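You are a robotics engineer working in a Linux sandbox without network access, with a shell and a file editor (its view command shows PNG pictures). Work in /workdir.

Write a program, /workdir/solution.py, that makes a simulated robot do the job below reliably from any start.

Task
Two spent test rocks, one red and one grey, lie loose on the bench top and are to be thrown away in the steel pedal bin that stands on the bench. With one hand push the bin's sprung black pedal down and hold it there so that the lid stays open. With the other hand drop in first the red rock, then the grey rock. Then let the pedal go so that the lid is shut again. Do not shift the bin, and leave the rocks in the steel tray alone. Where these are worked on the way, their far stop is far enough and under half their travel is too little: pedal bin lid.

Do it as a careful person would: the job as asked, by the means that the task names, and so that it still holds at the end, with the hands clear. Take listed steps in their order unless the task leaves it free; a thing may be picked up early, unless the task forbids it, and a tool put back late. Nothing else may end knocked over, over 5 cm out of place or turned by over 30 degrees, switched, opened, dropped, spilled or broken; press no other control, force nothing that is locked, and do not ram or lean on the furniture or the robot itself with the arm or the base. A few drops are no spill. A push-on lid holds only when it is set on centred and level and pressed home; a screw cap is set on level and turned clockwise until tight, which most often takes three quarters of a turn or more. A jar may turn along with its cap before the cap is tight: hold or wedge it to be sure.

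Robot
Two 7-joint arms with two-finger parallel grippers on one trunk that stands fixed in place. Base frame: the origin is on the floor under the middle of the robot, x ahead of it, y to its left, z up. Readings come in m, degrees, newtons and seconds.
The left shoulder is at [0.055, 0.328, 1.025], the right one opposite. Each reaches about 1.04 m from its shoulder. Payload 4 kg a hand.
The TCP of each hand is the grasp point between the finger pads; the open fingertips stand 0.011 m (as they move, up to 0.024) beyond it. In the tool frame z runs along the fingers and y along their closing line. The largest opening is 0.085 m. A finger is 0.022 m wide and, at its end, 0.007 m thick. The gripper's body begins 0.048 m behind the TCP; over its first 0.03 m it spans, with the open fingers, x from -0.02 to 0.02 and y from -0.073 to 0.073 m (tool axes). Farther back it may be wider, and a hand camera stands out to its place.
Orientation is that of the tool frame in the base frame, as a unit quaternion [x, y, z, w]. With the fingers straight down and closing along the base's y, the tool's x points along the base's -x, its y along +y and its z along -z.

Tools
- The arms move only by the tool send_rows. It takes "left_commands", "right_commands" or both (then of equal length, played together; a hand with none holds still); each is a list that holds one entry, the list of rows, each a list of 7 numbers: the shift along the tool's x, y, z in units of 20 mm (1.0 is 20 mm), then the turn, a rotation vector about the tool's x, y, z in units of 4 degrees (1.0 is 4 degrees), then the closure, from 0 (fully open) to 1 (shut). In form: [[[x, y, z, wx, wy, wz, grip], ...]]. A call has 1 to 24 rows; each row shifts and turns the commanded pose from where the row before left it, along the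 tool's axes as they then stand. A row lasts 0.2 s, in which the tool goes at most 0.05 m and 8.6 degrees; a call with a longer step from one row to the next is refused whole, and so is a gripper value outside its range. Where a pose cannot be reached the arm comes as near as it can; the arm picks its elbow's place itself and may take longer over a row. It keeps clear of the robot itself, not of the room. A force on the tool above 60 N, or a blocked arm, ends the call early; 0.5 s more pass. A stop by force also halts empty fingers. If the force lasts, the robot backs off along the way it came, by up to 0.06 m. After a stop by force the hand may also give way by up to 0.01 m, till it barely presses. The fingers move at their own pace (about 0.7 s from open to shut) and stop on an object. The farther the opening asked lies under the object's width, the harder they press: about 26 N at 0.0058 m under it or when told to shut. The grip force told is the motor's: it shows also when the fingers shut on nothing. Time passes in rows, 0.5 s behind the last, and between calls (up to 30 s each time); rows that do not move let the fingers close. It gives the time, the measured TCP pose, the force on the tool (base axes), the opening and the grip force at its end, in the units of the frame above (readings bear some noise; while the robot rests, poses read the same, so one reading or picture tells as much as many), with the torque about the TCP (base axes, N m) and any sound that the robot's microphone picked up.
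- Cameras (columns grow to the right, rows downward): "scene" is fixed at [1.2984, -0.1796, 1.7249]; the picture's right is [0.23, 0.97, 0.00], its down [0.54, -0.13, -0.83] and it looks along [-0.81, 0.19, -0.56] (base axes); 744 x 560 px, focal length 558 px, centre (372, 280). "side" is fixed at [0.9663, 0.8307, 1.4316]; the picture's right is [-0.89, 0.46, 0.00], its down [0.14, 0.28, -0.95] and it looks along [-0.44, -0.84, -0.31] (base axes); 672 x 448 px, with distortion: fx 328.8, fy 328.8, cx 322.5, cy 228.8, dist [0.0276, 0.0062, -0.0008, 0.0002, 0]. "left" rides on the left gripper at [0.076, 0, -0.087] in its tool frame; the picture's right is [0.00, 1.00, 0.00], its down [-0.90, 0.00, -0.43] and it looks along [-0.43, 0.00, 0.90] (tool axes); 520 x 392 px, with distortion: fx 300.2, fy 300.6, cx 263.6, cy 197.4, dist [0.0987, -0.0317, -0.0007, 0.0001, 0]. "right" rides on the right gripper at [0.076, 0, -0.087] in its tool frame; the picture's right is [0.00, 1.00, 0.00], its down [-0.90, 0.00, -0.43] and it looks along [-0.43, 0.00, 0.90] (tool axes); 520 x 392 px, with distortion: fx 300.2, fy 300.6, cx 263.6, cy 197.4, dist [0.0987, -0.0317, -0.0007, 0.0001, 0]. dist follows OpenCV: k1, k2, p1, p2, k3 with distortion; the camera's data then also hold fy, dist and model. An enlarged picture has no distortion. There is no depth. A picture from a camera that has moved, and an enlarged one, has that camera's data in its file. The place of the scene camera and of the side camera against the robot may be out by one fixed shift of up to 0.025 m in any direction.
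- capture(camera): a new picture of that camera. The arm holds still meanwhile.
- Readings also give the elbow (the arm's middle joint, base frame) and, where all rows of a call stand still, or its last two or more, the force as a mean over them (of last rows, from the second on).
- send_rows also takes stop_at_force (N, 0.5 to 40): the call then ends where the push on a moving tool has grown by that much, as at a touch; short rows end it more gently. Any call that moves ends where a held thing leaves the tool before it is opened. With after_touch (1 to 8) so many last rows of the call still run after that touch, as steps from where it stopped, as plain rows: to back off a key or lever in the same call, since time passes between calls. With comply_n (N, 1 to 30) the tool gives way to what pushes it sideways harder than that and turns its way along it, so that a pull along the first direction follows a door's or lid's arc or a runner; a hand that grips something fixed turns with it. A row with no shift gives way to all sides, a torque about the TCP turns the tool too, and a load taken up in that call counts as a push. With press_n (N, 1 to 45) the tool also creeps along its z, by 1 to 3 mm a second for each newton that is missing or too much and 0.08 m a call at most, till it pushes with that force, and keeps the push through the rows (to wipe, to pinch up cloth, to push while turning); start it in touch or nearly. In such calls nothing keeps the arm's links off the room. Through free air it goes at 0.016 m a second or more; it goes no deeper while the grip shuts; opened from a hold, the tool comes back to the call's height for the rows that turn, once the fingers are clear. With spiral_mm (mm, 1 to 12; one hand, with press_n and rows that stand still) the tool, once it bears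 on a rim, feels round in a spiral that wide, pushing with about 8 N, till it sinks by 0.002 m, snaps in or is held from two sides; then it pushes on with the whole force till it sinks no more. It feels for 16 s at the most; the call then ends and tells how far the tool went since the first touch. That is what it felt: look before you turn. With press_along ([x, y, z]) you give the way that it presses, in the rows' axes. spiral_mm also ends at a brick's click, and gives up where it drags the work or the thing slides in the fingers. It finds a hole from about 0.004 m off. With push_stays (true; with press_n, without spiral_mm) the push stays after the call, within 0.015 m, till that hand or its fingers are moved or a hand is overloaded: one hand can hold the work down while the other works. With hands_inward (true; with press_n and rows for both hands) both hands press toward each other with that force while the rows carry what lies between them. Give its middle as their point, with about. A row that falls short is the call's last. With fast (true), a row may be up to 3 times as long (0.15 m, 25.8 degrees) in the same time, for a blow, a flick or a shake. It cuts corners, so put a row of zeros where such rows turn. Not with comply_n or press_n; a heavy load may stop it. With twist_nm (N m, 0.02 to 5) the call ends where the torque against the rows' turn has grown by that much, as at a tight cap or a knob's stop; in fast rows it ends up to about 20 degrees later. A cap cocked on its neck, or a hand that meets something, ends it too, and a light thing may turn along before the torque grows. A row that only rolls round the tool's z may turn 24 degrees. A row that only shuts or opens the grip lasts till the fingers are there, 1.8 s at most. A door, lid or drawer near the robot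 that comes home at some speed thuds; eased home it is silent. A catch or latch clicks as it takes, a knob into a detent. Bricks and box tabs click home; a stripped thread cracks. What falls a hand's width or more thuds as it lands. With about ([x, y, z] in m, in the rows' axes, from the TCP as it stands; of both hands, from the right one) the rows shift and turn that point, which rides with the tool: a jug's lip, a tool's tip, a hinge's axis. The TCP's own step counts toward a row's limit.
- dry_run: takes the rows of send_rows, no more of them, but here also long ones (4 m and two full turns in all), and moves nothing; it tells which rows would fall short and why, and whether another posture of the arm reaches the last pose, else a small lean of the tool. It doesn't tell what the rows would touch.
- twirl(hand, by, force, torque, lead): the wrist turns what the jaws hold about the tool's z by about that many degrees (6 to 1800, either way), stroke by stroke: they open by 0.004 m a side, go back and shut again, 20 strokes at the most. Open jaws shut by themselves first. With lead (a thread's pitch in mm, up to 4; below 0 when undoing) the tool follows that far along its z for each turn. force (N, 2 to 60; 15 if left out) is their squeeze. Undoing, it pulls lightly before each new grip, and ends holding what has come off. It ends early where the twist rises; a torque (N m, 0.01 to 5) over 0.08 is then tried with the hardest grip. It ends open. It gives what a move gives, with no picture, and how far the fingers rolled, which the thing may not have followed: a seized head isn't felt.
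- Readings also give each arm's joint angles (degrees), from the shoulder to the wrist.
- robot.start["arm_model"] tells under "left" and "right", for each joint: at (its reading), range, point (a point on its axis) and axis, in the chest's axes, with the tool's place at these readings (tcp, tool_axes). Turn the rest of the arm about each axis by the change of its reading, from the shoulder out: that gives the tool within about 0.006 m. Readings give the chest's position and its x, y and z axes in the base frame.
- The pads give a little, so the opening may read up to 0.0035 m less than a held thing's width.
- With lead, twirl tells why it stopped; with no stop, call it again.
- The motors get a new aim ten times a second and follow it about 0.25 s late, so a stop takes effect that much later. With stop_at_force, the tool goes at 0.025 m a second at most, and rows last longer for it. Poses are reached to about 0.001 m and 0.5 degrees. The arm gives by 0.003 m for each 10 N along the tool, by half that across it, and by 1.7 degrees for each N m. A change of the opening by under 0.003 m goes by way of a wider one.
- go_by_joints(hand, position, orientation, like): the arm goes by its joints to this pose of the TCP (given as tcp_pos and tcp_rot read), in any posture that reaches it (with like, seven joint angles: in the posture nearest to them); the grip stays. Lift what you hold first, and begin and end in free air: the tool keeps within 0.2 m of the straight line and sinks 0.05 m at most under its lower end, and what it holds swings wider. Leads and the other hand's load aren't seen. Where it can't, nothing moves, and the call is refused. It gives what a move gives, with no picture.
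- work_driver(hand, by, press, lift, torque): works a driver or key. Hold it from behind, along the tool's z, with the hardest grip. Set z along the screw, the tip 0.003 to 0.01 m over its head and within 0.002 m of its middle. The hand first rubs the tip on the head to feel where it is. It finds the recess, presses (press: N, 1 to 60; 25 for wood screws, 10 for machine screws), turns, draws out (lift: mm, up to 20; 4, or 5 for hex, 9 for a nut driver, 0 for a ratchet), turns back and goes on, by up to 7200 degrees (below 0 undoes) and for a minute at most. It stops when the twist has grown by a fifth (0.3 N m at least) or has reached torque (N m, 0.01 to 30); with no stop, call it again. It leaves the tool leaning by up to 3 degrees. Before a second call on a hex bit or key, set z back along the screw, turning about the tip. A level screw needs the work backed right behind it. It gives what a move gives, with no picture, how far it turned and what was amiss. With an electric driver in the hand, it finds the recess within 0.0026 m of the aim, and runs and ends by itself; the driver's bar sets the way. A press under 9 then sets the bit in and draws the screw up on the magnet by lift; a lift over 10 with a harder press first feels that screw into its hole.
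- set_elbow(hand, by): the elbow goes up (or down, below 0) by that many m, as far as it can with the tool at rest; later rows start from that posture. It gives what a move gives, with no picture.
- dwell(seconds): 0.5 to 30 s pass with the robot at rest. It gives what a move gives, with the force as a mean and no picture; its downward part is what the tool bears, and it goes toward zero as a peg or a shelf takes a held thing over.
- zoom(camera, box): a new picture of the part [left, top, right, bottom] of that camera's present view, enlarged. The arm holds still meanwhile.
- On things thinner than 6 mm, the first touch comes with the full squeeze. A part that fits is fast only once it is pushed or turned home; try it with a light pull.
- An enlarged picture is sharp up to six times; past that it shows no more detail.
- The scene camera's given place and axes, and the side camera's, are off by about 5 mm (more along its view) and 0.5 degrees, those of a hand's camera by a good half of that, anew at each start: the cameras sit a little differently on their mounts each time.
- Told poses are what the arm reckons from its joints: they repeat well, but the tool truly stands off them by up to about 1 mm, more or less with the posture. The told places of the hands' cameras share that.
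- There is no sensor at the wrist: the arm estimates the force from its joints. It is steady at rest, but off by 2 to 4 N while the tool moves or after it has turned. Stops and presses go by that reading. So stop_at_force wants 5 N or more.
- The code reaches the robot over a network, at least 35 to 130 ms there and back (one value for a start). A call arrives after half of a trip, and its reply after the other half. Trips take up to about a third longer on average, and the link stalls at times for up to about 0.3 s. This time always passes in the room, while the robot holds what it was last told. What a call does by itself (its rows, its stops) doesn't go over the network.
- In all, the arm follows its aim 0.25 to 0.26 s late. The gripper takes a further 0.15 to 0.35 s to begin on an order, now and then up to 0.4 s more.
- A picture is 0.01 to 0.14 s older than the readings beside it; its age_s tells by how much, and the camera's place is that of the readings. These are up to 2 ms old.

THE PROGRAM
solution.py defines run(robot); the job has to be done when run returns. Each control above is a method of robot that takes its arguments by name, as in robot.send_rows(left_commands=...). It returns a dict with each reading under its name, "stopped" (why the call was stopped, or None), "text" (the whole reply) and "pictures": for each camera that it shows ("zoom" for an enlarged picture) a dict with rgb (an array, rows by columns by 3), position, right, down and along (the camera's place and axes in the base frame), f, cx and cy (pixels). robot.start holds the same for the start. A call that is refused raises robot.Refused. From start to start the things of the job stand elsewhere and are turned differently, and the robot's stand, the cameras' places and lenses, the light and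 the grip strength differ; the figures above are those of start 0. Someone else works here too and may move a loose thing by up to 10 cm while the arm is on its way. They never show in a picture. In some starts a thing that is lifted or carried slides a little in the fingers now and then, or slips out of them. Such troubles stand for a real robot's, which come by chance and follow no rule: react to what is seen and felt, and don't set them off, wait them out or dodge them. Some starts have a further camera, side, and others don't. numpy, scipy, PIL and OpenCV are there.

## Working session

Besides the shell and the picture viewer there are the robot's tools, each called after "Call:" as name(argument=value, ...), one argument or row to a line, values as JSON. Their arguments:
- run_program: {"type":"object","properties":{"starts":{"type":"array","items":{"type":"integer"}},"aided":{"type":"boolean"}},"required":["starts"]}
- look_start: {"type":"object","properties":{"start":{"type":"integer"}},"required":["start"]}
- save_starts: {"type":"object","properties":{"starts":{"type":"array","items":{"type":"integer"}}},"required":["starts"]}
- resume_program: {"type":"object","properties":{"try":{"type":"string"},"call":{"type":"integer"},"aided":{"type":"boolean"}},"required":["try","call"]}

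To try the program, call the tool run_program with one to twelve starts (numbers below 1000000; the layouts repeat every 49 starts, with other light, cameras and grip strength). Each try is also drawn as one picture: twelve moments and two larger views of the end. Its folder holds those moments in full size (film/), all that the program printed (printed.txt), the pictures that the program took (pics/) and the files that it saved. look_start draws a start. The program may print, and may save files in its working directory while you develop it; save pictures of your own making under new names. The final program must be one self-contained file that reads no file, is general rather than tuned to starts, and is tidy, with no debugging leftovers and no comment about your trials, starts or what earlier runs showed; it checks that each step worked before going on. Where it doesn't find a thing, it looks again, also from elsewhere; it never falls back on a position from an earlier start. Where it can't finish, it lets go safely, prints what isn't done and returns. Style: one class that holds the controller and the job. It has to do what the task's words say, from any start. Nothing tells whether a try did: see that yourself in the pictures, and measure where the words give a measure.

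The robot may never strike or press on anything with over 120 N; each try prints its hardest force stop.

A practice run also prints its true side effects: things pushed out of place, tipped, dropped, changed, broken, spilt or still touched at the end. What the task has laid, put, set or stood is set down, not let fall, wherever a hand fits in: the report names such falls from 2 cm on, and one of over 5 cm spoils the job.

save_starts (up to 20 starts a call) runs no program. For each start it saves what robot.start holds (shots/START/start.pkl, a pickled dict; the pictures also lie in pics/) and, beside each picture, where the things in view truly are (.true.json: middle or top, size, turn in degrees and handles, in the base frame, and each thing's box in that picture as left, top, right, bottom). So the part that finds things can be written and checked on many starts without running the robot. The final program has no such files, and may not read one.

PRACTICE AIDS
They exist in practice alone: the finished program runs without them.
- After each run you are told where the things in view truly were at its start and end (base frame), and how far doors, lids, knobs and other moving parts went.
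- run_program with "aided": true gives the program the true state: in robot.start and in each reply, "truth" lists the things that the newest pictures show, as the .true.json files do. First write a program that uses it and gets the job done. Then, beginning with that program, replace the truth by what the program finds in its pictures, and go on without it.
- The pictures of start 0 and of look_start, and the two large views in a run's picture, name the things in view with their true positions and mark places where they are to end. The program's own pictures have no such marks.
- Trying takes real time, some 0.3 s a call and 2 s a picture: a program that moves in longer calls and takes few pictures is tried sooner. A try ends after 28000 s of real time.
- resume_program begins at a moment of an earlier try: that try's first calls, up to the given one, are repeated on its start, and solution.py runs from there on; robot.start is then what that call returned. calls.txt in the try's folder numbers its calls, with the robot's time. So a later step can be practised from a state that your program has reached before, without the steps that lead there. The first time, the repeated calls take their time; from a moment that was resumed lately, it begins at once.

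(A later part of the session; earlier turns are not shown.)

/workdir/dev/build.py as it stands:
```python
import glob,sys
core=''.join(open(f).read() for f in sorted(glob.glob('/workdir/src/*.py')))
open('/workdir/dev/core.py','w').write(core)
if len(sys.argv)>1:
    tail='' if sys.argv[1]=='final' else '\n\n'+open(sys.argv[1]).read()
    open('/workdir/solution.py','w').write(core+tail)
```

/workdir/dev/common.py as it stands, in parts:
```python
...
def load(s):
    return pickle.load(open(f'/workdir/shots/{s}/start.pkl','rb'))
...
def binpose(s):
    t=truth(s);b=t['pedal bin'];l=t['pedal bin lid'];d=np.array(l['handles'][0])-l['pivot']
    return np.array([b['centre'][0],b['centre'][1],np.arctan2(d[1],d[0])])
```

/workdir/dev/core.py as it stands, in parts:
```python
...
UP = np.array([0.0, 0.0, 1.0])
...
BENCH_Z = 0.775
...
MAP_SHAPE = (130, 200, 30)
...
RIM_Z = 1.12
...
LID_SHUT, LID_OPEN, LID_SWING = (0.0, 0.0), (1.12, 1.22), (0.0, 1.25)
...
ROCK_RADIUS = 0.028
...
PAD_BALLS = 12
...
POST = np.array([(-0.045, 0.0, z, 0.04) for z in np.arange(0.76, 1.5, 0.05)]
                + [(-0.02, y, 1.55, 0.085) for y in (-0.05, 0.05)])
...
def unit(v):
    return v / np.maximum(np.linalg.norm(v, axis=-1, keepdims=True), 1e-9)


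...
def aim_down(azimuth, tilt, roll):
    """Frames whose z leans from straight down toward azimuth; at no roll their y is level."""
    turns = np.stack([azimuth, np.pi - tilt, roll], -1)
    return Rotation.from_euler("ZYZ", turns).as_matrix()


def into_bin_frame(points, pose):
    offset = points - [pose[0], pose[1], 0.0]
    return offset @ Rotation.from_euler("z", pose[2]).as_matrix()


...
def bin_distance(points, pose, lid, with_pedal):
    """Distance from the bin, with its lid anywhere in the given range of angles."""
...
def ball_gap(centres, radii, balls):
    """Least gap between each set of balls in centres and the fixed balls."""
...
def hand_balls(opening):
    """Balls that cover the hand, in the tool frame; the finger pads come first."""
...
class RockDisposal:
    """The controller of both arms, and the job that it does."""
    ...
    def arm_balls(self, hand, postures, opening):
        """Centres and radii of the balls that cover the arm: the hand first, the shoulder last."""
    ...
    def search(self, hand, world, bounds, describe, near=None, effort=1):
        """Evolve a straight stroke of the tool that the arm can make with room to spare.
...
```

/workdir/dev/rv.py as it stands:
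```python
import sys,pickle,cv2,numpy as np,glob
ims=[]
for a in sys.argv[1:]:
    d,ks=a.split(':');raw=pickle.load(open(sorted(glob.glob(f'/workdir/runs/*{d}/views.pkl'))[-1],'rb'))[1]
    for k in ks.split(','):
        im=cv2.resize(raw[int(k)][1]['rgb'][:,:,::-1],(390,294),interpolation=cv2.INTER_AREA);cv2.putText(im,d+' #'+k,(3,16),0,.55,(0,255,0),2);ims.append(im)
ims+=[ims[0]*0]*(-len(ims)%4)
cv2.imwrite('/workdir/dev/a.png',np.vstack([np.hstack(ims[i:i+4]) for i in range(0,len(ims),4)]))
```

View /workdir/runs/010_start35/film.png

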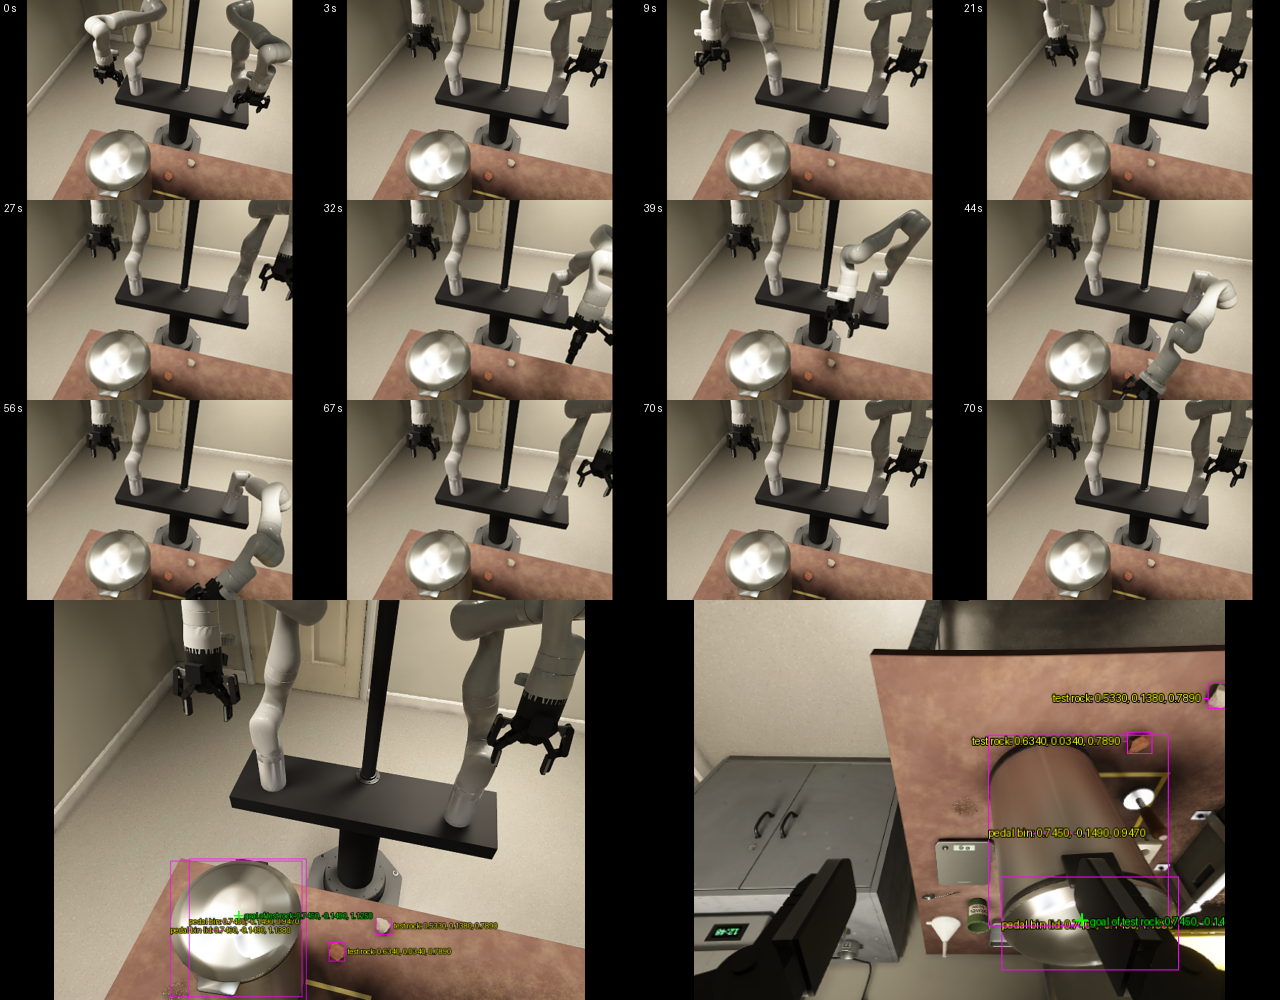

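```bash
cd /workdir/dev && export OMP_NUM_THREADS=1 OPENBLAS_NUM_THREADS=1; python3 build.py; time python3 hard.py 35; python3 - <<'E'
from common import *
st=load(35)
import json
m=st['arm_model']['right']
for k,v in m.items(): print(k,np.round(v,4).tolist())
E
```

```text
35 0.0 gap -0.0064 [ 0.172 -0.042] [-127.   68. -130.] [-13.  92. -34.  18. -38.  59.  46.]
35 0.0 gap -0.0073 [ 0.173 -0.042] [-127.   67.  229.] [  -1.   90.   47.   22.   60.  -72. -129.]
35 0.04 gap -0.0083 [ 0.164 -0.042] [-126.   66.  -44.] [ -11.  101. -134.   14.   71.   63.  -58.]
35 0.04 gap -0.0081 [ 0.17  -0.042] [-127.   73.  -49.] [-14.  96. -58.  16. -18.  58. -34.]
35 0.085 gap -0.0026 [ 0.172 -0.042] [-133.   70.  -49.] [ 162. -102.   69.   26.   49.   49.  -57.]
35 0.085 gap -0.0007 [ 0.173 -0.041] [-131.   72.  -48.] [-13.  97. -78.  16.   5.  52. -43.]
at [-109.69, -21.93, -76.27, 89.8, -21.45, 95.1, -147.59]
range [[-175.0, 175.0], [-126.0, 126.0], [-175.0, 175.0], [2.0, 145.0], [-175.0, 175.0], [-117.0, 117.0], [-175.0, 175.0]]
point [[0.06, -0.33, -0.1284], [0.0549, -0.3282, 0.0], [0.0754, -0.2521, 0.1952], [0.1052, -0.1732, 0.388], [0.2839, -0.2795, 0.4048], [0.373, -0.3358, 0.4146], [0.3737, -0.3358, 0.2471]]
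axis [[0.0, 0.0, 1.0], [0.9415, -0.337, 0.0], [-0.1258, -0.3516, -0.9277], [0.5271, 0.7685, -0.3628], [-0.8409, 0.5334, -0.0918], [0.5356, 0.8445, 0.0014], [-0.0033, 0.0004, 1.0]]
real	0m7.382s
user	0m6.591s
sys	0m0.623s
Traceback (most recent call last):
  File "<stdin>", line 5, in <module>
numpy._core._exceptions._UFuncOutputCastingError: Cannot cast ufunc 'multiply' output from dtype('float64') to dtype('bool') with casting rule 'same_kind'
```

```bash
cd /workdir/dev && python3 rv.py start35:4,5,6,7,8,9 start19:4,5,6,7,8,9
```

```text
(no output)
```

View /workdir/dev/a.png

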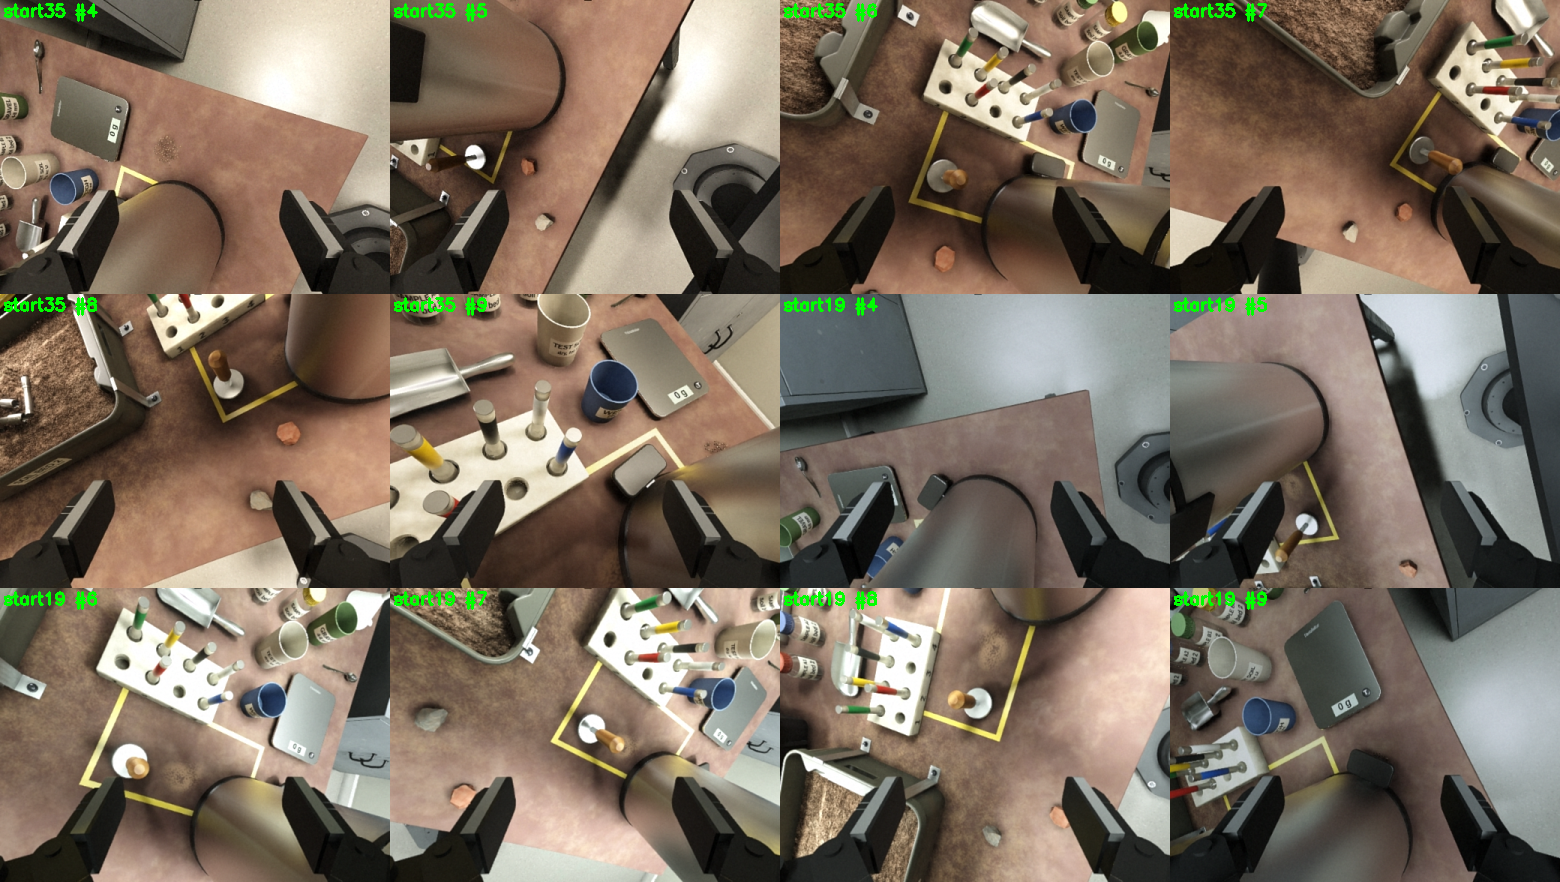

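```bash
cd /workdir/dev && export OMP_NUM_THREADS=1 OPENBLAS_NUM_THREADS=1; cat > drop19.py <<'E'
import sys,time
from common import *
import core
from core import *
class R:
    def __init__(s,st): s.start=st
def parts(J,hand,postures,world):
    c,r=J.arm_balls(hand,postures,world['opening']);c,r=c[:,:-5],r[:-5]
    if world['loaded']:
        c=np.concatenate([c,c[:,:PAD_BALLS].mean(1,keepdims=True)],1);r=np.r_[r,ROCK_RADIUS+.006]
    d=bin_distance(c,J.bin,world['lid'],world['touching']!='pedal')-r
    tb=hand_balls(world['opening'])
    out=[]
    for k in np.argsort(d.min(0))[:5]:
        i=d[:,k].argmin()
        out.append('  ball %d %s step %d d %.4f at %s'%(k,np.round(tb[k],3).tolist() if k<len(tb) else 'arm',i,d[i,k],np.round(into_bin_frame(c[i,k],J.bin),3).tolist()))
    h=c[...,2]-r-BENCH_Z;k=h[:,PAD_BALLS:].min(0).argmin()+PAD_BALLS
    out.append('  bench ball %d %.4f ; arm %.4f'%(k,h[:,k].min(),ball_gap(c,r,np.vstack([POST,world['arm']])).min()))
    return '\n'.join(out)
def drop(self,hand,effort,rmax,opening,lid,**changes):
    def describe(genes):
        x,y,depth,azimuth,tilt,roll,steep=genes.T
        frames=aim_down(azimuth,tilt,roll)
        inside=np.c_[self.bin[0]+x,self.bin[1]+y,RIM_Z-depth]-0.012*frames[...,2]
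        back=unit(steep[:,None]*UP-frames[...,2])
        cost=(0.15*(0.05-depth)+0.004*tilt+2*np.maximum(np.hypot(x,y)-rmax,0)+0.2*np.maximum(np.abs(frames[:,2,1])-0.4,0))
        length=np.clip((depth+0.06)/np.maximum(back[:,2],.01),0.06,0.16)[:,None]
        return [inside+share*length*back for share in(1,.66,.33,0)],frames,cost
    world=self.world(hand,lid=lid,opening=opening,loaded=True,**changes)
    bounds=[(-.09,.09),(-.09,.09),(-.09,.05),(-3.2,3.2),(0,1.7),(-4,4),(0,1)]
    return self.search(hand,world,bounds,describe,None,effort),world
if __name__=='__main__':
  for s in map(int,sys.argv[1:]):
    J=RockDisposal(R(load(s)));J.bin=binpose(s);J.clutter=np.full(MAP_SHAPE,.3)
    for rmax,op,lid in((.058,.072,LID_OPEN),(.075,.072,LID_OPEN),(.075,.06,(1.16,1.21)),(.085,.06,(1.16,1.21))):
      for k in range(2):
        p,w=drop(J,'left',4,rmax,op,lid,arm=np.zeros((0,4)))
        print(s,rmax,op,'gap %.4f'%p['gap'],p['genes'].round(3),np.degrees(p['postures'][-1]).round());print(parts(J,'left',p['postures'],w),flush=True)
E
time python3 drop19.py 19
```

```text
19 0.058 0.072 gap -0.0058 [ 0.035  0.043 -0.022 -1.591  1.618  0.096  0.185] [  9.  84. -97.  28.   7.  53. -93.]
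  ball 53 arm step 2 d -0.0058 at [-0.051, 0.104, 1.148]
  ball 16 [0.0, -0.028, -0.052, 0.021] step 3 d -0.0050 at [-0.069, 0.082, 1.136]
  ball 15 [0.0, -0.042, -0.031, 0.019] step 2 d -0.0041 at [-0.101, 0.096, 1.143]
  ball 17 [0.0, -0.021, -0.088, 0.028] step 3 d -0.0038 at [-0.089, 0.113, 1.135]
  ball 13 [0.0, -0.058, -0.061, 0.016] step 3 d -0.0033 at [-0.097, 0.068, 1.133]
  bench ball 52 0.1981 ; arm 0.2704
19 0.058 0.072 gap -0.0172 [ 1.000e-03  3.600e-02  4.700e-02 -1.615e+00  1.503e+00 -3.000e-02
  7.830e-01] [-147.  -71. -133.   42. -131.   89.  -81.]
  ball 15 [0.0, -0.042, -0.031, 0.019] step 2 d -0.0172 at [-0.111, 0.06, 1.111]
  ball 24 [0.0, 0.028, -0.052, 0.021] step 3 d -0.0172 at [-0.047, 0.093, 1.076]
  ball 23 [0.0, 0.042, -0.031, 0.019] step 2 d -0.0172 at [-0.049, 0.117, 1.109]
  ball 16 [0.0, -0.028, -0.052, 0.021] step 3 d -0.0171 at [-0.088, 0.055, 1.078]
  ball 13 [0.0, -0.058, -0.061, 0.016] step 3 d -0.0170 at [-0.117, 0.042, 1.079]
  bench ball 37 0.2005 ; arm 0.2278
19 0.075 0.072 gap -0.0175 [ 0.002  0.036  0.048 -1.632  1.506 -0.068  0.731] [  6.  80. -72.  39. -18.  50. -93.]
  ball 21 [0.0, 0.058, -0.061, 0.016] step 3 d -0.0175 at [-0.029, 0.12, 1.073]
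  ball 13 [0.0, -0.058, -0.061, 0.016] step 3 d -0.0174 at [-0.116, 0.043, 1.081]
  ball 53 arm step 2 d -0.0173 at [-0.061, 0.068, 1.106]
  ball 23 [0.0, 0.042, -0.031, 0.019] step 2 d -0.0167 at [-0.048, 0.118, 1.105]
  ball 16 [0.0, -0.028, -0.052, 0.021] step 3 d -0.0167 at [-0.087, 0.056, 1.078]
  bench ball 37 0.1999 ; arm 0.2730
19 0.075 0.072 gap 0.0012 [-0.042 -0.062 -0.028  0.008  1.65  -0.019  0.38 ] [-110.  -76. -160.   16. -104.  -65.  -94.]
  ball 20 [0.0, 0.058, -0.038, 0.016] step 2 d 0.0012 at [-0.087, -0.094, 1.153]
  ball 24 [0.0, 0.028, -0.052, 0.021] step 3 d 0.0013 at [-0.051, -0.1, 1.142]
  ball 6 [-0.005, 0.041, 0.01, 0.008] step 0 d 0.0015 at [-0.092, -0.122, 1.184]
  ball 53 arm step 3 d 0.0017 at [0.004, -0.084, 1.147]
  ball 21 [0.0, 0.058, -0.061, 0.016] step 2 d 0.0018 at [-0.104, -0.11, 1.152]
  bench ball 52 0.2073 ; arm 0.0350
19 0.075 0.06 gap 0.0048 [ 0.065  0.036 -0.045 -1.515  1.698  0.14   0.057] [-154.  -74. -140.   23. -136.   76.  -78.]
  ball 17 [0.0, -0.021, -0.088, 0.028] step 3 d 0.0048 at [-0.066, 0.122, 1.15]
  ball 18 [-0.044, -0.008, -0.095, 0.018] step 3 d 0.0058 at [-0.071, 0.136, 1.194]
  ball 12 [0.0, -0.052, -0.036, 0.016] step 2 d 0.0060 at [-0.088, 0.1, 1.148]
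  ball 53 arm step 2 d 0.0062 at [-0.026, 0.114, 1.16]
  ball 37 [0.082, 0.0, -0.101, 0.023] step 3 d 0.0072 at [-0.047, 0.148, 1.07]
  bench ball 52 0.2093 ; arm 0.2368
19 0.075 0.06 gap -0.0085 [ 0.069  0.025 -0.004 -1.369  1.308  0.246  0.098] [-144.  -73.  -95.   30. -148.   77.  -93.]
  ball 18 [-0.044, -0.008, -0.095, 0.018] step 2 d -0.0085 at [-0.097, 0.13, 1.209]
  ball 53 arm step 2 d -0.0079 at [-0.019, 0.099, 1.145]
  ball 13 [0.0, -0.055, -0.059, 0.016] step 2 d -0.0051 at [-0.099, 0.089, 1.148]
  ball 15 [0.0, -0.036, -0.028, 0.019] step 1 d -0.0033 at [-0.104, 0.115, 1.163]
  ball 14 [0.0, -0.058, -0.082, 0.016] step 2 d -0.0030 at [-0.119, 0.099, 1.153]
  bench ball 52 0.2103 ; arm 0.2184
19 0.085 0.06 gap 0.0037 [ 0.082  0.022 -0.037 -1.414  1.592  0.149  0.099] [-153.  -70. -148.   27. -122.   68.  -78.]
  ball 17 [0.0, -0.021, -0.088, 0.028] step 3 d 0.0037 at [-0.05, 0.115, 1.152]
  ball 13 [0.0, -0.055, -0.059, 0.016] step 2 d 0.0039 at [-0.089, 0.102, 1.151]
  ball 37 [0.082, 0.0, -0.101, 0.023] step 3 d 0.0060 at [-0.04, 0.149, 1.073]
  ball 14 [0.0, -0.058, -0.082, 0.016] step 2 d 0.0066 at [-0.109, 0.114, 1.15]
  ball 53 arm step 2 d 0.0068 at [-0.009, 0.111, 1.161]
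  bench ball 52 0.2144 ; arm 0.2349
19 0.085 0.06 gap 0.0057 [ 0.064  0.052 -0.041 -1.519  1.668  0.213  0.278] [  9.  82. -86.  26. -10.  51. -81.]
  ball 12 [0.0, -0.052, -0.036, 0.016] step 2 d 0.0057 at [-0.086, 0.099, 1.151]
  ball 13 [0.0, -0.055, -0.059, 0.016] step 3 d 0.0062 at [-0.078, 0.089, 1.142]
  ball 14 [0.0, -0.058, -0.082, 0.016] step 3 d 0.0077 at [-0.097, 0.102, 1.139]
  ball 16 [0.0, -0.025, -0.05, 0.021] step 3 d 0.0083 at [-0.053, 0.105, 1.149]
  ball 0 [-0.005, -0.035, 0.013, 0.008] step 0 d 0.0084 at [-0.092, 0.127, 1.178]
  bench ball 52 0.2013 ; arm 0.2702
real	0m15.421s
user	0m14.221s
sys	0m1.017s
```

```bash
cd /workdir && sed -n '14,200p' runs/010_start26/log.txt | cut -c1-210
```

```text
  34.2  25     look left #9
  34.2  25     fit_bin  -> [0.686, -0.228, 0.999]
  34.2  25   find_bin  -> None
  34.2  25   find_rock red  -> rock [0.859, 0.055]
  34.2  25   find_rock grey  -> rock [0.812, 0.267]
  34.2  25 survey  -> None
  34.2  25 > choose_tread
  34.2  25   plan_tread right 1 -> gap 0.028 cost 0.018 genes [0.162, 0.01, 1.318, 0.842, 1.763]
  34.2  25   plan_drop left 1 -> gap 0.032 cost 0.020 genes [-0.002, 0.034, -0.013, -0.993, 0.712, -3.114, 0.02]
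  34.2  25   plan_pick left 1 -> gap 0.064 cost 0.003 genes [-1.31, -0.164, -0.012]
  34.2  25 choose_tread  -> [right, gap 0.028 cost 0.018 genes [0.162, 0.01, 1.318, 0.842, 1.763]]
  34.2  25 > dispose red
  34.2  25   plan_pick left  -> gap -0.002 cost 0.054 genes [3.553, -0.64, 0.051]
  34.2  25   barred red  -> True
  34.2  25   > fetch red
  41.2  26     set_opening left  -> 0.072
  41.2  26     plan_pick left 1 -> gap 0.035 cost 0.024 genes [2.234, 0.516, 0.19]
  53.9  34     > pinch red
  53.9  35       look left #10
  53.9  35       find_rock red  -> rock [0.859, 0.059]
  57.3  37       look left #11
  57.3  37       find_rock red  -> rock [0.86, 0.06]
  62.6  39       set_opening left  -> 0.027
  65.3  40       !! send_rows stopped in row 4 (left hand): the held thing left the tool; the commanded pose is now the measured one [] [([0.372, -0.335, 1.3], [-1.4, -1.4, -4.8], 0.0853), ([0.839, 0.054, 0.822
  65.3  40       slide left  -> False
  65.3  40     pinch red  -> False
  67.5  41     set_opening left  -> 0.072
  67.5  41     plan_pick left 1 -> gap 0.032 cost 0.022 genes [2.233, 0.529, 0.181]
  69.0  42     > pinch red
  69.0  43       look left #12
  69.0  43       find_rock red  -> rock [0.87, 0.06]
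  72.5  45       look left #13
  72.5  45       find_rock red  -> rock [0.871, 0.06]
  77.4  47       set_opening left  -> 0.029
  80.3  48       !! send_rows stopped in row 5 (left hand): the held thing left the tool; the commanded pose is now the measured one [] [([0.372, -0.335, 1.3], [-0.5, -1.3, -2.4], 0.0853), ([0.839, 0.052, 0.833
  80.3  48       slide left  -> False
  80.3  48     pinch red  -> False
  82.5  49     set_opening left  -> 0.072
  82.5  49     plan_pick left 1 -> gap 0.027 cost 0.024 genes [2.274, 0.584, 0.207]
  86.1  52     > pinch red
  86.1  53       look left #14
  86.1  53       find_rock red  -> rock [0.868, 0.054]
  89.2  55       look left #15
  89.2  55       find_rock red  -> rock [0.867, 0.054]
  94.3  57       set_opening left  -> 0.000
  96.5  58       set_opening left  -> 0.072
  98.8  59     pinch red  -> False
 100.2  60     set_opening left  -> 0.072
 100.2  60     plan_pick left 1 -> gap 0.025 cost 0.021 genes [2.178, 0.566, 0.171]
 101.5  61     > pinch red
 101.5  62       look left #16
 101.5  62       find_rock red  -> rock [0.895, 0.036]
 102.5  63     pinch red  -> False
 103.8  64     set_opening left  -> 0.072
 103.8  64     plan_pick left 1 -> gap -0.008 cost 0.067 genes [1.829, 0.723, 0.016]
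 103.8  64     plan_pick left 2 -> gap -0.008 cost 0.066 genes [1.84, 0.69, 0.049]
 103.8  64     plan_pick left 4 -> gap -0.008 cost 0.066 genes [1.843, 0.681, 0.062]
 103.8  64   fetch red  -> False
 115.5  70 look scene #17
 115.5  70 mouth_darkness  -> [142.0, 175.0, 215.0, 246.0, 255.0]
 115.5  71 look right #18
 115.5  71 mouth_darkness  -> [106.0, 122.0, 163.0, 168.0, 182.0]
```

```bash
cd /workdir && sed -n '14,200p' runs/010_start30/log.txt | cut -c1-190; echo ======; sed -n '14,110p' runs/010_start34/log.txt | cut -c1-190
```

```text
  58.0  41     look left #9
  58.0  41     fit_bin  -> [0.683, -0.153, 0.528]
  58.0  41   find_bin  -> None
  58.0  41   find_rock red  -> rock [0.466, 0.204]
  58.0  41   find_rock grey  -> rock [0.519, 0.351]
  58.0  41 survey  -> None
  58.0  41 > choose_tread
  58.0  41   plan_tread right 1 -> gap 0.004 cost 0.048 genes [0.155, 0.029, 1.872, 1.035, 1.998]
  58.0  41   plan_tread right 2 -> gap 0.008 cost 0.048 genes [0.15, 0.037, 1.846, 1.026, 1.921]
  58.0  41   plan_tread right 4 -> gap 0.003 cost 0.057 genes [0.166, 0.037, 1.921, 1.165, -4.0]
  58.0  41   plan_drop left 1 -> gap 0.033 cost 0.025 genes [-0.009, 0.016, -0.033, -1.561, 1.021, 2.982, 0.184]
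  58.0  41   plan_pick left 1 -> gap 0.063 cost 0.005 genes [0.522, 0.064, 0.014]
  58.0  41   plan_drop left 1 -> gap 0.039 cost 0.021 genes [0.023, 0.022, -0.027, -1.369, 0.904, 3.317, 0.074]
  58.0  41   plan_pick left 1 -> gap 0.063 cost 0.004 genes [-2.618, 0.044, -0.007]
  58.0  41   plan_tread right 1 -> gap 0.008 cost 0.044 genes [0.162, 0.036, 1.911, 0.96, 2.05]
  58.0  41   plan_tread right 2 -> gap 0.006 cost 0.046 genes [0.163, 0.034, 1.931, 1.04, 2.028]
  58.0  41   plan_tread right 4 -> gap 0.009 cost 0.046 genes [0.167, 0.037, 1.945, 0.987, 2.097]
  58.0  41   plan_drop left 1 -> gap 0.033 cost 0.021 genes [0.021, 0.019, -0.013, -1.33, 0.827, 3.21, 0.072]
  58.0  41   plan_pick left 1 -> gap 0.063 cost 0.004 genes [-2.618, -0.089, -0.017]
  58.0  41   plan_drop left 1 -> gap 0.020 cost 0.022 genes [0.024, -0.04, 0.019, -1.334, 0.884, 2.742, 0.263]
  58.0  41   plan_pick left 1 -> gap 0.063 cost 0.004 genes [3.666, 0.079, -0.003]
  58.0  41   plan_tread left 1 -> gap 0.016 cost 0.027 genes [0.159, 0.037, 1.529, 0.863, 0.9]
  58.0  41   plan_drop right 1 -> gap 0.012 cost 0.037 genes [0.054, -0.005, -0.009, -0.881, 1.018, -3.315, 0.496]
  58.0  41   plan_drop right 2 -> gap 0.020 cost 0.034 genes [0.054, -0.015, -0.033, -0.947, 1.203, 3.011, 0.09]
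  58.0  41   plan_pick right 1 -> gap 0.031 cost 0.033 genes [2.965, 0.759, 0.09]
  58.0  41 choose_tread  -> [right, gap 0.008 cost 0.044 genes [0.162, 0.036, 1.911, 0.96, 2.05]]
  58.0  41 > dispose red
  58.0  41   plan_pick left  -> gap 0.037 cost 0.012 genes [-1.571, -0.327, -0.111]
  58.0  41   barred red  -> False
  58.0  41   > tread
  77.2  42     set_opening right  -> 0.000
  77.2  42     > step_aside left
  77.2  42       plan_aside left  -> gap 0.081 cost 0.006 genes [0.008, 0.171, -0.006, -0.558, 0.537, 2.629]
  78.8  43     step_aside left  -> True
 103.8  59     look right #10
 103.8  59     fit_bin  -> [0.684, -0.153, 0.545]
 113.7  62     !! send_rows None ['heard: click'] [([0.798, -0.023, 0.821], [-3.6, -2.4, 11.2], 0.0), ([0.844, 0.248, 1.055], [2.1, 3.4, 1.3], 0.0852)]
 120.0  70     pedal_is_down  -> False
 120.0  70       height -0.0033 [-5.1, -3.0, 15.6]
 120.0  70     > let_pedal_go
 120.0  70       > step_aside left
 120.0  70       step_aside left  -> True
 131.1  73       !! send_rows None ['heard: thud'] [([0.798, -0.021, 0.839], [-2.7, -0.3, 5.5], 0.0), ([0.844, 0.248, 1.055], [2.6, 3.7, 0.1], 0.0852)]
 134.0  75     let_pedal_go  -> None
 134.0  75   tread  -> False
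 134.0  75   > choose_tread
 134.0  75     plan_tread right 1 -> gap 0.009 cost 0.035 genes [0.16, 0.037, 1.91, 1.044, 2.015]
 134.0  75     plan_tread right 2 -> gap 0.009 cost 0.037 genes [0.162, 0.034, 1.905, 1.047, 2.028]
 134.0  75     plan_tread right 4 -> gap 0.010 cost 0.036 genes [0.162, 0.037, 1.914, 1.049, 2.017]
 134.0  75     plan_drop left 1 -> gap 0.028 cost 0.021 genes [0.013, 0.025, -0.004, -1.319, 0.8, 3.321, 0.41]
 134.0  75     plan_pick left 1 -> gap 0.063 cost 0.005 genes [0.523, 0.056, 0.008]
 134.0  75     plan_drop left 1 -> gap 0.034 cost 0.021 genes [0.02, 0.017, -0.016, -1.317, 0.847, 3.118, 0.129]
 134.0  75     plan_pick left 1 -> gap 0.063 cost 0.004 genes [-2.619, 0.063, 0.004]
 134.0  75     plan_tread right 1 -> gap 0.009 cost 0.041 genes [0.167, 0.037, 1.936, 0.944, 2.089]
 134.0  75     plan_tread right 2 -> gap 0.007 cost 0.040 genes [0.16, 0.037, 1.886, 0.906, 2.038]
 134.0  75     plan_tread right 4 -> gap 0.007 cost 0.040 genes [0.159, 0.037, 1.892, 0.927, 2.02]
 134.0  75     plan_drop left 1 -> gap 0.032 cost 0.021 genes [0.016, 0.02, -0.012, -1.319, 0.842, 3.181, 0.603]
 134.0  75     plan_pick left 1 -> gap 0.063 cost 0.004 genes [3.667, -0.063, -0.01]
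 134.0  75     plan_drop left 1 -> gap 0.033 cost 0.021 genes [0.003, 0.019, -0.017, -1.416, 0.879, -3.201, 0.3]
 134.0  75     plan_pick left 1 -> gap 0.063 cost 0.004 genes [-2.619, 0.077, -0.01]
 134.0  75   choose_tread  -> [right, gap 0.009 cost 0.035 genes [0.16, 0.037, 1.91, 1.044, 2.015]]
 134.0  75   > tread
 146.6  76     set_opening right  -> 0.000
 146.6  76     > step_aside left
 146.6  76     step_aside left  -> True
 147.8  78     look right #11
 147.8  78     fit_bin  -> [0.685, -0.151, 0.561]
 159.0  83     !! send_rows None ['heard: click'] [([0.792, -0.02, 0.817], [-1.4, 0.0, 11.9], 0.0), ([0.844, 0.248, 1.055], [2.3, 3.4, 0.2], 0.0852)]
 163.8  89     pedal_is_down  -> False
 163.8  89       height -0.0036 [-4.9, -3.4, 14.6]
 163.8  89     > let_pedal_go
 163.8  89       > step_aside left
 163.8  89       step_aside left  -> True
 172.0  91       !! send_rows None ['heard: thud'] [([0.792, -0.02, 0.837], [-3.3, -2.7, 6.8], 0.0), ([0.844, 0.248, 1.055], [2.2, 3.7, -0.2], 0.0852)]
 177.7  94     let_pedal_go  -> None
 177.7  94   tread  -> False
 177.7  94   > choose_tread
 177.7  94     plan_tread right 1 -> gap 0.013 cost 0.036 genes [0.164, 0.037, 1.888, 0.991, 2.012]
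 177.7  94     plan_tread right 2 -> gap 0.009 cost 0.036 genes [0.154, 0.037, 1.867, 1.034, 1.953]
 177.7  94     plan_tread right 4 -> gap 0.011 cost 0.034 genes [0.161, 0.037, 1.893, 1.027, 2.008]
 177.7  94     plan_drop left 1 -> gap 0.040 cost 0.022 genes [0.008, 0.031, -0.025, -1.276, 0.798, 0.214, 0.081]
 177.7  94     plan_pick left 1 -> gap 0.063 cost 0.005 genes [0.525, 0.032, 0.003]
 177.7  94     plan_drop left 1 -> gap 0.035 cost 0.022 genes [0.005, 0.035, -0.017, -1.254, 0.775, 0.162, 0.415]
 177.7  94     plan_pick left 1 -> gap 0.063 cost 0.004 genes [3.666, 0.065, -0.008]
 177.7  94     plan_tread right 1 -> gap 0.007 cost 0.038 genes [0.16, 0.037, 1.895, 0.924, 2.037]
 177.7  94     plan_tread right 2 -> gap 0.008 cost 0.039 genes [0.166, 0.037, 1.928, 0.946, 2.076]
 177.7  94     plan_tread right 4 -> gap 0.010 cost 0.039 genes [0.166, 0.037, 1.912, 0.923, 2.072]
 177.7  94     plan_drop left 1 -> gap 0.045 cost 0.023 genes [0.036, 0.023, -0.044, -1.284, 0.999, -2.98, 0.792]
 177.7  94     plan_pick left 1 -> gap 0.062 cost 0.004 genes [3.666, -0.063, -0.015]
 177.7  94     plan_drop left 1 -> gap 0.040 cost 0.021 genes [0.011, 0.033, -0.029, -1.34, 0.897, -3.118, 0.32]
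 177.7  94     plan_pick left 1 -> gap 0.064 cost 0.004 genes [3.665, 0.093, -0.003]
 177.7  94   choose_tread  -> [right, gap 0.011 cost 0.034 genes [0.161, 0.037, 1.893, 1.027, 2.008]]
 177.7  94   > tread
 189.8  95     set_opening right  -> 0.000
 189.8  95     > step_aside left
 189.8  95     step_aside left  -> True
 190.8  97     look right #12
 190.8  97     fit_bin  -> [0.685, -0.151, 0.572]
 201.6 101     !! send_rows None ['heard: click'] [([0.792, -0.018, 0.818], [-3.1, -1.4, 10.7], 0.0), ([0.844, 0.248, 1.055], [0.8, 2.8, -1.3], 0.0852)]
 206.4 107     pedal_is_down  -> True
 206.4 107       height -0.0035 [-5.8, -3.0, 14.3]
 206.4 107   tread  -> True
 206.4 107   > fetch red
 206.4 107     pedal_is_down  -> True
 206.4 107       height -0.0035 [-5.8, -3.0, 14.3]
 208.2 108     set_opening left  -> 0.072
 208.2 108     plan_pick left 1 -> gap 0.046 cost 0.017 genes [0.681, 0.451, 0.032]
 217.1 112     > pinch red
 217.1 113       look left #13
 217.1 113       find_rock red  -> rock [0.463, 0.207]
 220.3 115       look left #14
 220.3 115       find_rock red  -> rock [0.463, 0.206]
 224.9 117       set_opening left  -> 0.044
 227.5 118     pinch red  -> True
 227.5 118   fetch red  -> True
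 227.5 118   > drop red
 227.5 118     plan_drop left 1 -> gap 0.043 cost 0.025 genes [0.022, 0.025, -0.035, -1.324, 0.948, 3.303, 0.212]
 243.3 126     look left #15
 243.3 126     mouth_darkness  -> [9.0, 10.0, 12.0, 83.0, 196.0]
 244.2 127     pedal_is_down  -> True
 244.2 127       height -0.0038 [-3.7, -2.2, 14.9]
 249.4 129     !! send_rows None ['heard: thud'] [([0.793, -0.018, 0.808], [-2.9, -2.1, 14.6], 0.0), ([0.705, -0.117, 1.161], [2.1, -1.8, 0.8], 0.0727)]
 249.4 129     set_opening left  -> 0.073
 251.2 130   drop red  -> True
 251.2 130 dispose red  -> None
 251.2 130 > dispose grey
 251.2 130   > fetch grey
 251.2 130     pedal_is_down  -> True
 251.2 130       height -0.0038 [-3.3, -2.5, 14.7]
 252.6 131     set_opening left  -> 0.073
 252.6 131     plan_pick left 1 -> gap 0.059 cost 0.005 genes [3.666, -0.216, -0.031]
 260.3 135     > pinch grey
 260.3 136       look left #16
 260.3 136       find_rock grey  -> rock [0.516, 0.345]
 264.5 138       look left #17
 264.5 138       find_rock grey  -> rock [0.516, 0.346]
 269.2 140       set_opening left  -> 0.037
 271.8 141     pinch grey  -> True
 271.8 141   fetch grey  -> True
 271.8 141   > drop grey
 271.8 141     plan_drop left 1 -> gap 0.035 cost 0.023 genes [0.024, 0.035, -0.028, -1.229, 0.877, -2.877, 0.033]
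 279.3 147     look left #18
 279.3 147     mouth_darkness  -> [6.0, 7.0, 8.0, 22.0, 96.0]
 280.2 148     pedal_is_down  -> True
 280.2 148       height -0.0038 [-3.1, -1.9, 16.3]
 285.3 150     !! send_rows None ['heard: thud'] [([0.793, -0.017, 0.808], [-2.5, -2.5, 16.2], 0.0), ([0.706, -0.109, 1.155], [-0.6, 0.4, -0.5], 0.0725)]
 285.3 150     set_opening left  -> 0.072
 287.1 151   drop grey  -> True
 287.1 151 dispose grey  -> None
 287.1 151 > let_pedal_go
 287.1 151   > step_aside left
 287.1 151     plan_aside left  -> gap 0.092 cost 0.005 genes [-0.173, 0.144, -0.048, -1.398, 0.014, -2.537]
 292.7 154   step_aside left  -> True
 304.9 158   slide right  -> False
 306.7 159 let_pedal_go  -> None
 306.7 159 travel right  -> False
 341.0 173 look scene #19
 341.0 173 mouth_darkness  -> [95.0, 131.0, 157.0, 210.0, 230.0]
 341.0 174 look right #20
 341.0 174 mouth_darkness  -> None
======
  43.7  29     look left #9
  43.7  29     fit_bin  -> [0.64, -0.232, 0.519]
  43.7  29   find_bin  -> None
  43.7  29   find_rock red  -> rock [0.538, 0.141]
  43.7  29   find_rock grey  -> rock [0.609, 0.26]
  43.7  29 survey  -> None
  43.7  29 > choose_tread
  43.7  29   plan_tread right 1 -> gap 0.016 cost 0.031 genes [0.158, 0.034, 1.622, 1.032, 0.901]
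  43.7  29   plan_drop left 1 -> gap 0.035 cost 0.021 genes [-0.019, 0.025, -0.018, -1.556, 0.874, 3.013, 0.146]
  43.7  29   plan_pick left 1 -> gap 0.036 cost 0.010 genes [0.782, 0.161, -0.052]
  43.7  29 choose_tread  -> [right, gap 0.016 cost 0.031 genes [0.158, 0.034, 1.622, 1.032, 0.901]]
  43.7  29 > dispose red
  43.7  29   plan_pick left  -> gap 0.026 cost 0.027 genes [-0.01, 0.777, -0.106]
  43.7  29   barred red  -> False
  43.7  29   > tread
  51.4  30     set_opening right  -> 0.000
  51.4  30     > step_aside left
  51.4  30       plan_aside left  -> gap 0.082 cost 0.009 genes [-0.244, 0.363, 0.087, 1.363, 0.0, 3.933]
  55.6  32     step_aside left  -> True
  77.2  46     look right #10
  77.2  46     fit_bin  -> [0.638, -0.231, 0.517]
  87.0  49     !! send_rows None ['heard: click'] [([0.748, -0.115, 0.82], [-4.5, -1.4, 10.9], 0.0), ([0.537, 0.342, 1.152], [-0.2, 0.7, 0.3], 0.0853)]
  91.7  55     pedal_is_down  -> True
  91.7  55       height -0.0020 [-6.0, -1.1, 14.6]
  91.7  55   tread  -> True
  91.7  55   > fetch red
  91.7  55     pedal_is_down  -> True
  91.7  55       height -0.0020 [-6.0, -1.1, 14.6]
  93.5  56     set_opening left  -> 0.072
  93.5  56     plan_pick left 1 -> gap 0.026 cost 0.028 genes [-0.002, 0.78, -0.15]
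 100.4  60     > pinch red
 100.4  61       look left #11
 100.4  61       find_rock red  -> None
 101.4  62     pinch red  -> False
 101.4  62     pedal_is_down  -> True
 101.4  62       height -0.0021 [-6.7, -0.3, 14.9]
 102.8  63     set_opening left  -> 0.072
 102.8  63     > search_for red
 107.7  67       look left #12
 107.7  67       find_rock red  -> rock [0.536, 0.144]
 107.7  67     search_for red  -> [view]
 107.7  67     plan_pick left 1 -> gap 0.028 cost 0.027 genes [-0.029, 0.771, -0.154]
 113.6  70     > pinch red
 113.6  71       look left #13
 113.6  71       find_rock red  -> None
 114.6  72     pinch red  -> False
 114.6  72     pedal_is_down  -> True
 114.6  72       height -0.0019 [-5.6, -1.4, 14.3]
 116.0  73     set_opening left  -> 0.072
 116.0  73     > search_for red
 120.8  76       look left #14
 120.8  76       find_rock red  -> rock [0.535, 0.143]
 120.8  76     search_for red  -> [view]
 120.8  76     plan_pick left 1 -> gap 0.027 cost 0.026 genes [-0.009, 0.775, -0.127]
 126.0  79     > pinch red
 126.0  80       look left #15
 126.0  80       find_rock red  -> None
 127.0  81     pinch red  -> False
 127.0  81     pedal_is_down  -> True
 127.0  81       height -0.0019 [-4.2, -0.3, 14.3]
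 128.4  82     set_opening left  -> 0.072
 128.4  82     > search_for red
 136.4  88       look left #16
 136.4  88       find_rock red  -> rock [0.537, 0.142]
 136.4  88     search_for red  -> [view]
 136.4  88     plan_pick left 1 -> gap 0.025 cost 0.027 genes [0.004, 0.778, -0.11]
 143.2  91     > pinch red
 143.2  92       look left #17
 143.2  92       find_rock red  -> None
 144.2  93     pinch red  -> False
 144.2  93     pedal_is_down  -> True
 144.2  93       height -0.0020 [-4.1, -1.3, 14.3]
 145.5  94     set_opening left  -> 0.072
 145.5  94     > search_for red
 150.6  98       look left #18
 150.6  98       find_rock red  -> rock [0.535, 0.143]
 150.6  98     search_for red  -> [view]
 150.6  98     plan_pick left 1 -> gap 0.026 cost 0.026 genes [-0.001, 0.776, -0.11]
 155.2 100     > pinch red
 155.2 101       look left #19
 155.2 101       find_rock red  -> None
 156.2 102     pinch red  -> False
 157.0 103     pedal_is_down  -> True
 157.0 103       height -0.0021 [-4.5, -2.0, 16.3]
 158.4 104     set_opening left  -> 0.072
 158.4 104     > search_for red
 163.2 108       look left #20
 163.2 108       find_rock red  -> rock [0.535, 0.143]
 163.2 108     search_for red  -> [view]
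 163.2 108     plan_pick left 1 -> gap 0.025 cost 0.026 genes [-0.009, 0.778, -0.107]
 168.3 110     > pinch red
 168.3 111       look left #21
 168.3 111       find_rock red  -> None
 169.3 112     pinch red  -> False
 169.3 112     pedal_is_down  -> True
 169.3 112       height -0.0021 [-3.6, -1.5, 16.2]
 170.7 113     set_opening left  -> 0.072
```

```bash
cd /workdir/dev && python3 rv.py start34:11,12,13,14 start26:10,11,13,15 start26:16,9 start30:10,12; sed -n '110,150p' ../runs/010_start34/log.txt | cut -c1-160; tail -22 ../runs/010_start30/calls.txt | cut -c1-250
```

```text
 170.7 113     set_opening left  -> 0.072
 170.7 113     > search_for red
 177.0 117       look left #22
 177.0 117       find_rock red  -> rock [0.537, 0.142]
 177.0 117     search_for red  -> [view]
 177.0 117     plan_pick left 1 -> gap 0.026 cost 0.027 genes [-0.0, 0.777, -0.129]
 183.3 120     > pinch red
 183.3 121       look left #23
 183.3 121       find_rock red  -> None
 184.3 122     pinch red  -> False
 184.3 122   fetch red  -> False
 184.3 122   > let_pedal_go
 184.3 122     > step_aside left
 184.3 122     step_aside left  -> True
 198.0 127   let_pedal_go  -> None
 223.5 142   > fetch red
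 224.8 143     set_opening left  -> 0.072
 224.8 143     > search_for red
 231.8 148       look left #24
 231.8 148       find_rock red  -> rock [0.537, 0.143]
 231.8 148     search_for red  -> [view]
 231.8 148     plan_pick left 1 -> gap 0.063 cost 0.004 genes [3.14, 0.045, 0.007]
 240.3 153     > pinch red
 240.3 154       look left #25
 240.3 154       find_rock red  -> rock [0.537, 0.14]
 243.7 156       look left #26
 243.7 156       find_rock red  -> rock [0.537, 0.139]
 248.4 158       set_opening left  -> 0.041
 251.2 159     pinch red  -> True
 251.2 159   fetch red  -> True
 251.2 159   > choose_tread
 251.2 159     plan_tread right 1 -> gap 0.009 cost 0.033 genes [0.16, 0.017, 1.667, 0.809, 1.964]
 251.2 159     plan_tread right 2 -> gap 0.014 cost 0.033 genes [0.162, 0.03, 1.653, 1.176, 3.588]
 251.2 159     plan_tread right 4 -> gap 0.019 cost 0.030 genes [0.16, 0.035, 1.627, 1.031, 0.918]
 251.2 159     plan_drop left 1 -> gap 0.040 cost 0.022 genes [0.015, 0.031, -0.03, -1.333, 0.938, 3.237, 0.319]
 251.2 159     plan_pick left 1 -> gap 0.036 cost 0.009 genes [3.93, -0.327, -0.014]
 251.2 159   choose_tread  -> [right, gap 0.019 cost 0.030 genes [0.16, 0.035, 1.627, 1.031, 0.918]]
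 251.2 159   > tread
 255.7 160     set_opening right  -> 0.000
 255.7 160     > step_aside left
 255.7 160       plan_aside left  -> gap 0.072 cost 0.034 genes [-0.049, 0.192, -0.037, -2.51, 0.0, 3.455]
153 291.7 s go_by_joints
154 292.7 s go_by_joints
155 295.5 s send_rows
156 300.9 s send_rows
157 303.7 s send_rows
158 304.9 s send_rows
159 306.7 s send_rows
160 318.3 s go_by_joints
161 321.5 s go_by_joints
162 322.4 s go_by_joints
163 325.6 s go_by_joints
164 326.5 s go_by_joints
165 329.7 s go_by_joints
166 331.5 s go_by_joints
167 332.5 s go_by_joints
168 335.7 s go_by_joints
169 336.7 s go_by_joints
170 338.4 s go_by_joints
171 339.3 s go_by_joints
172 341.0 s go_by_joints
173 341.1 s capture
174 341.2 s capture
```

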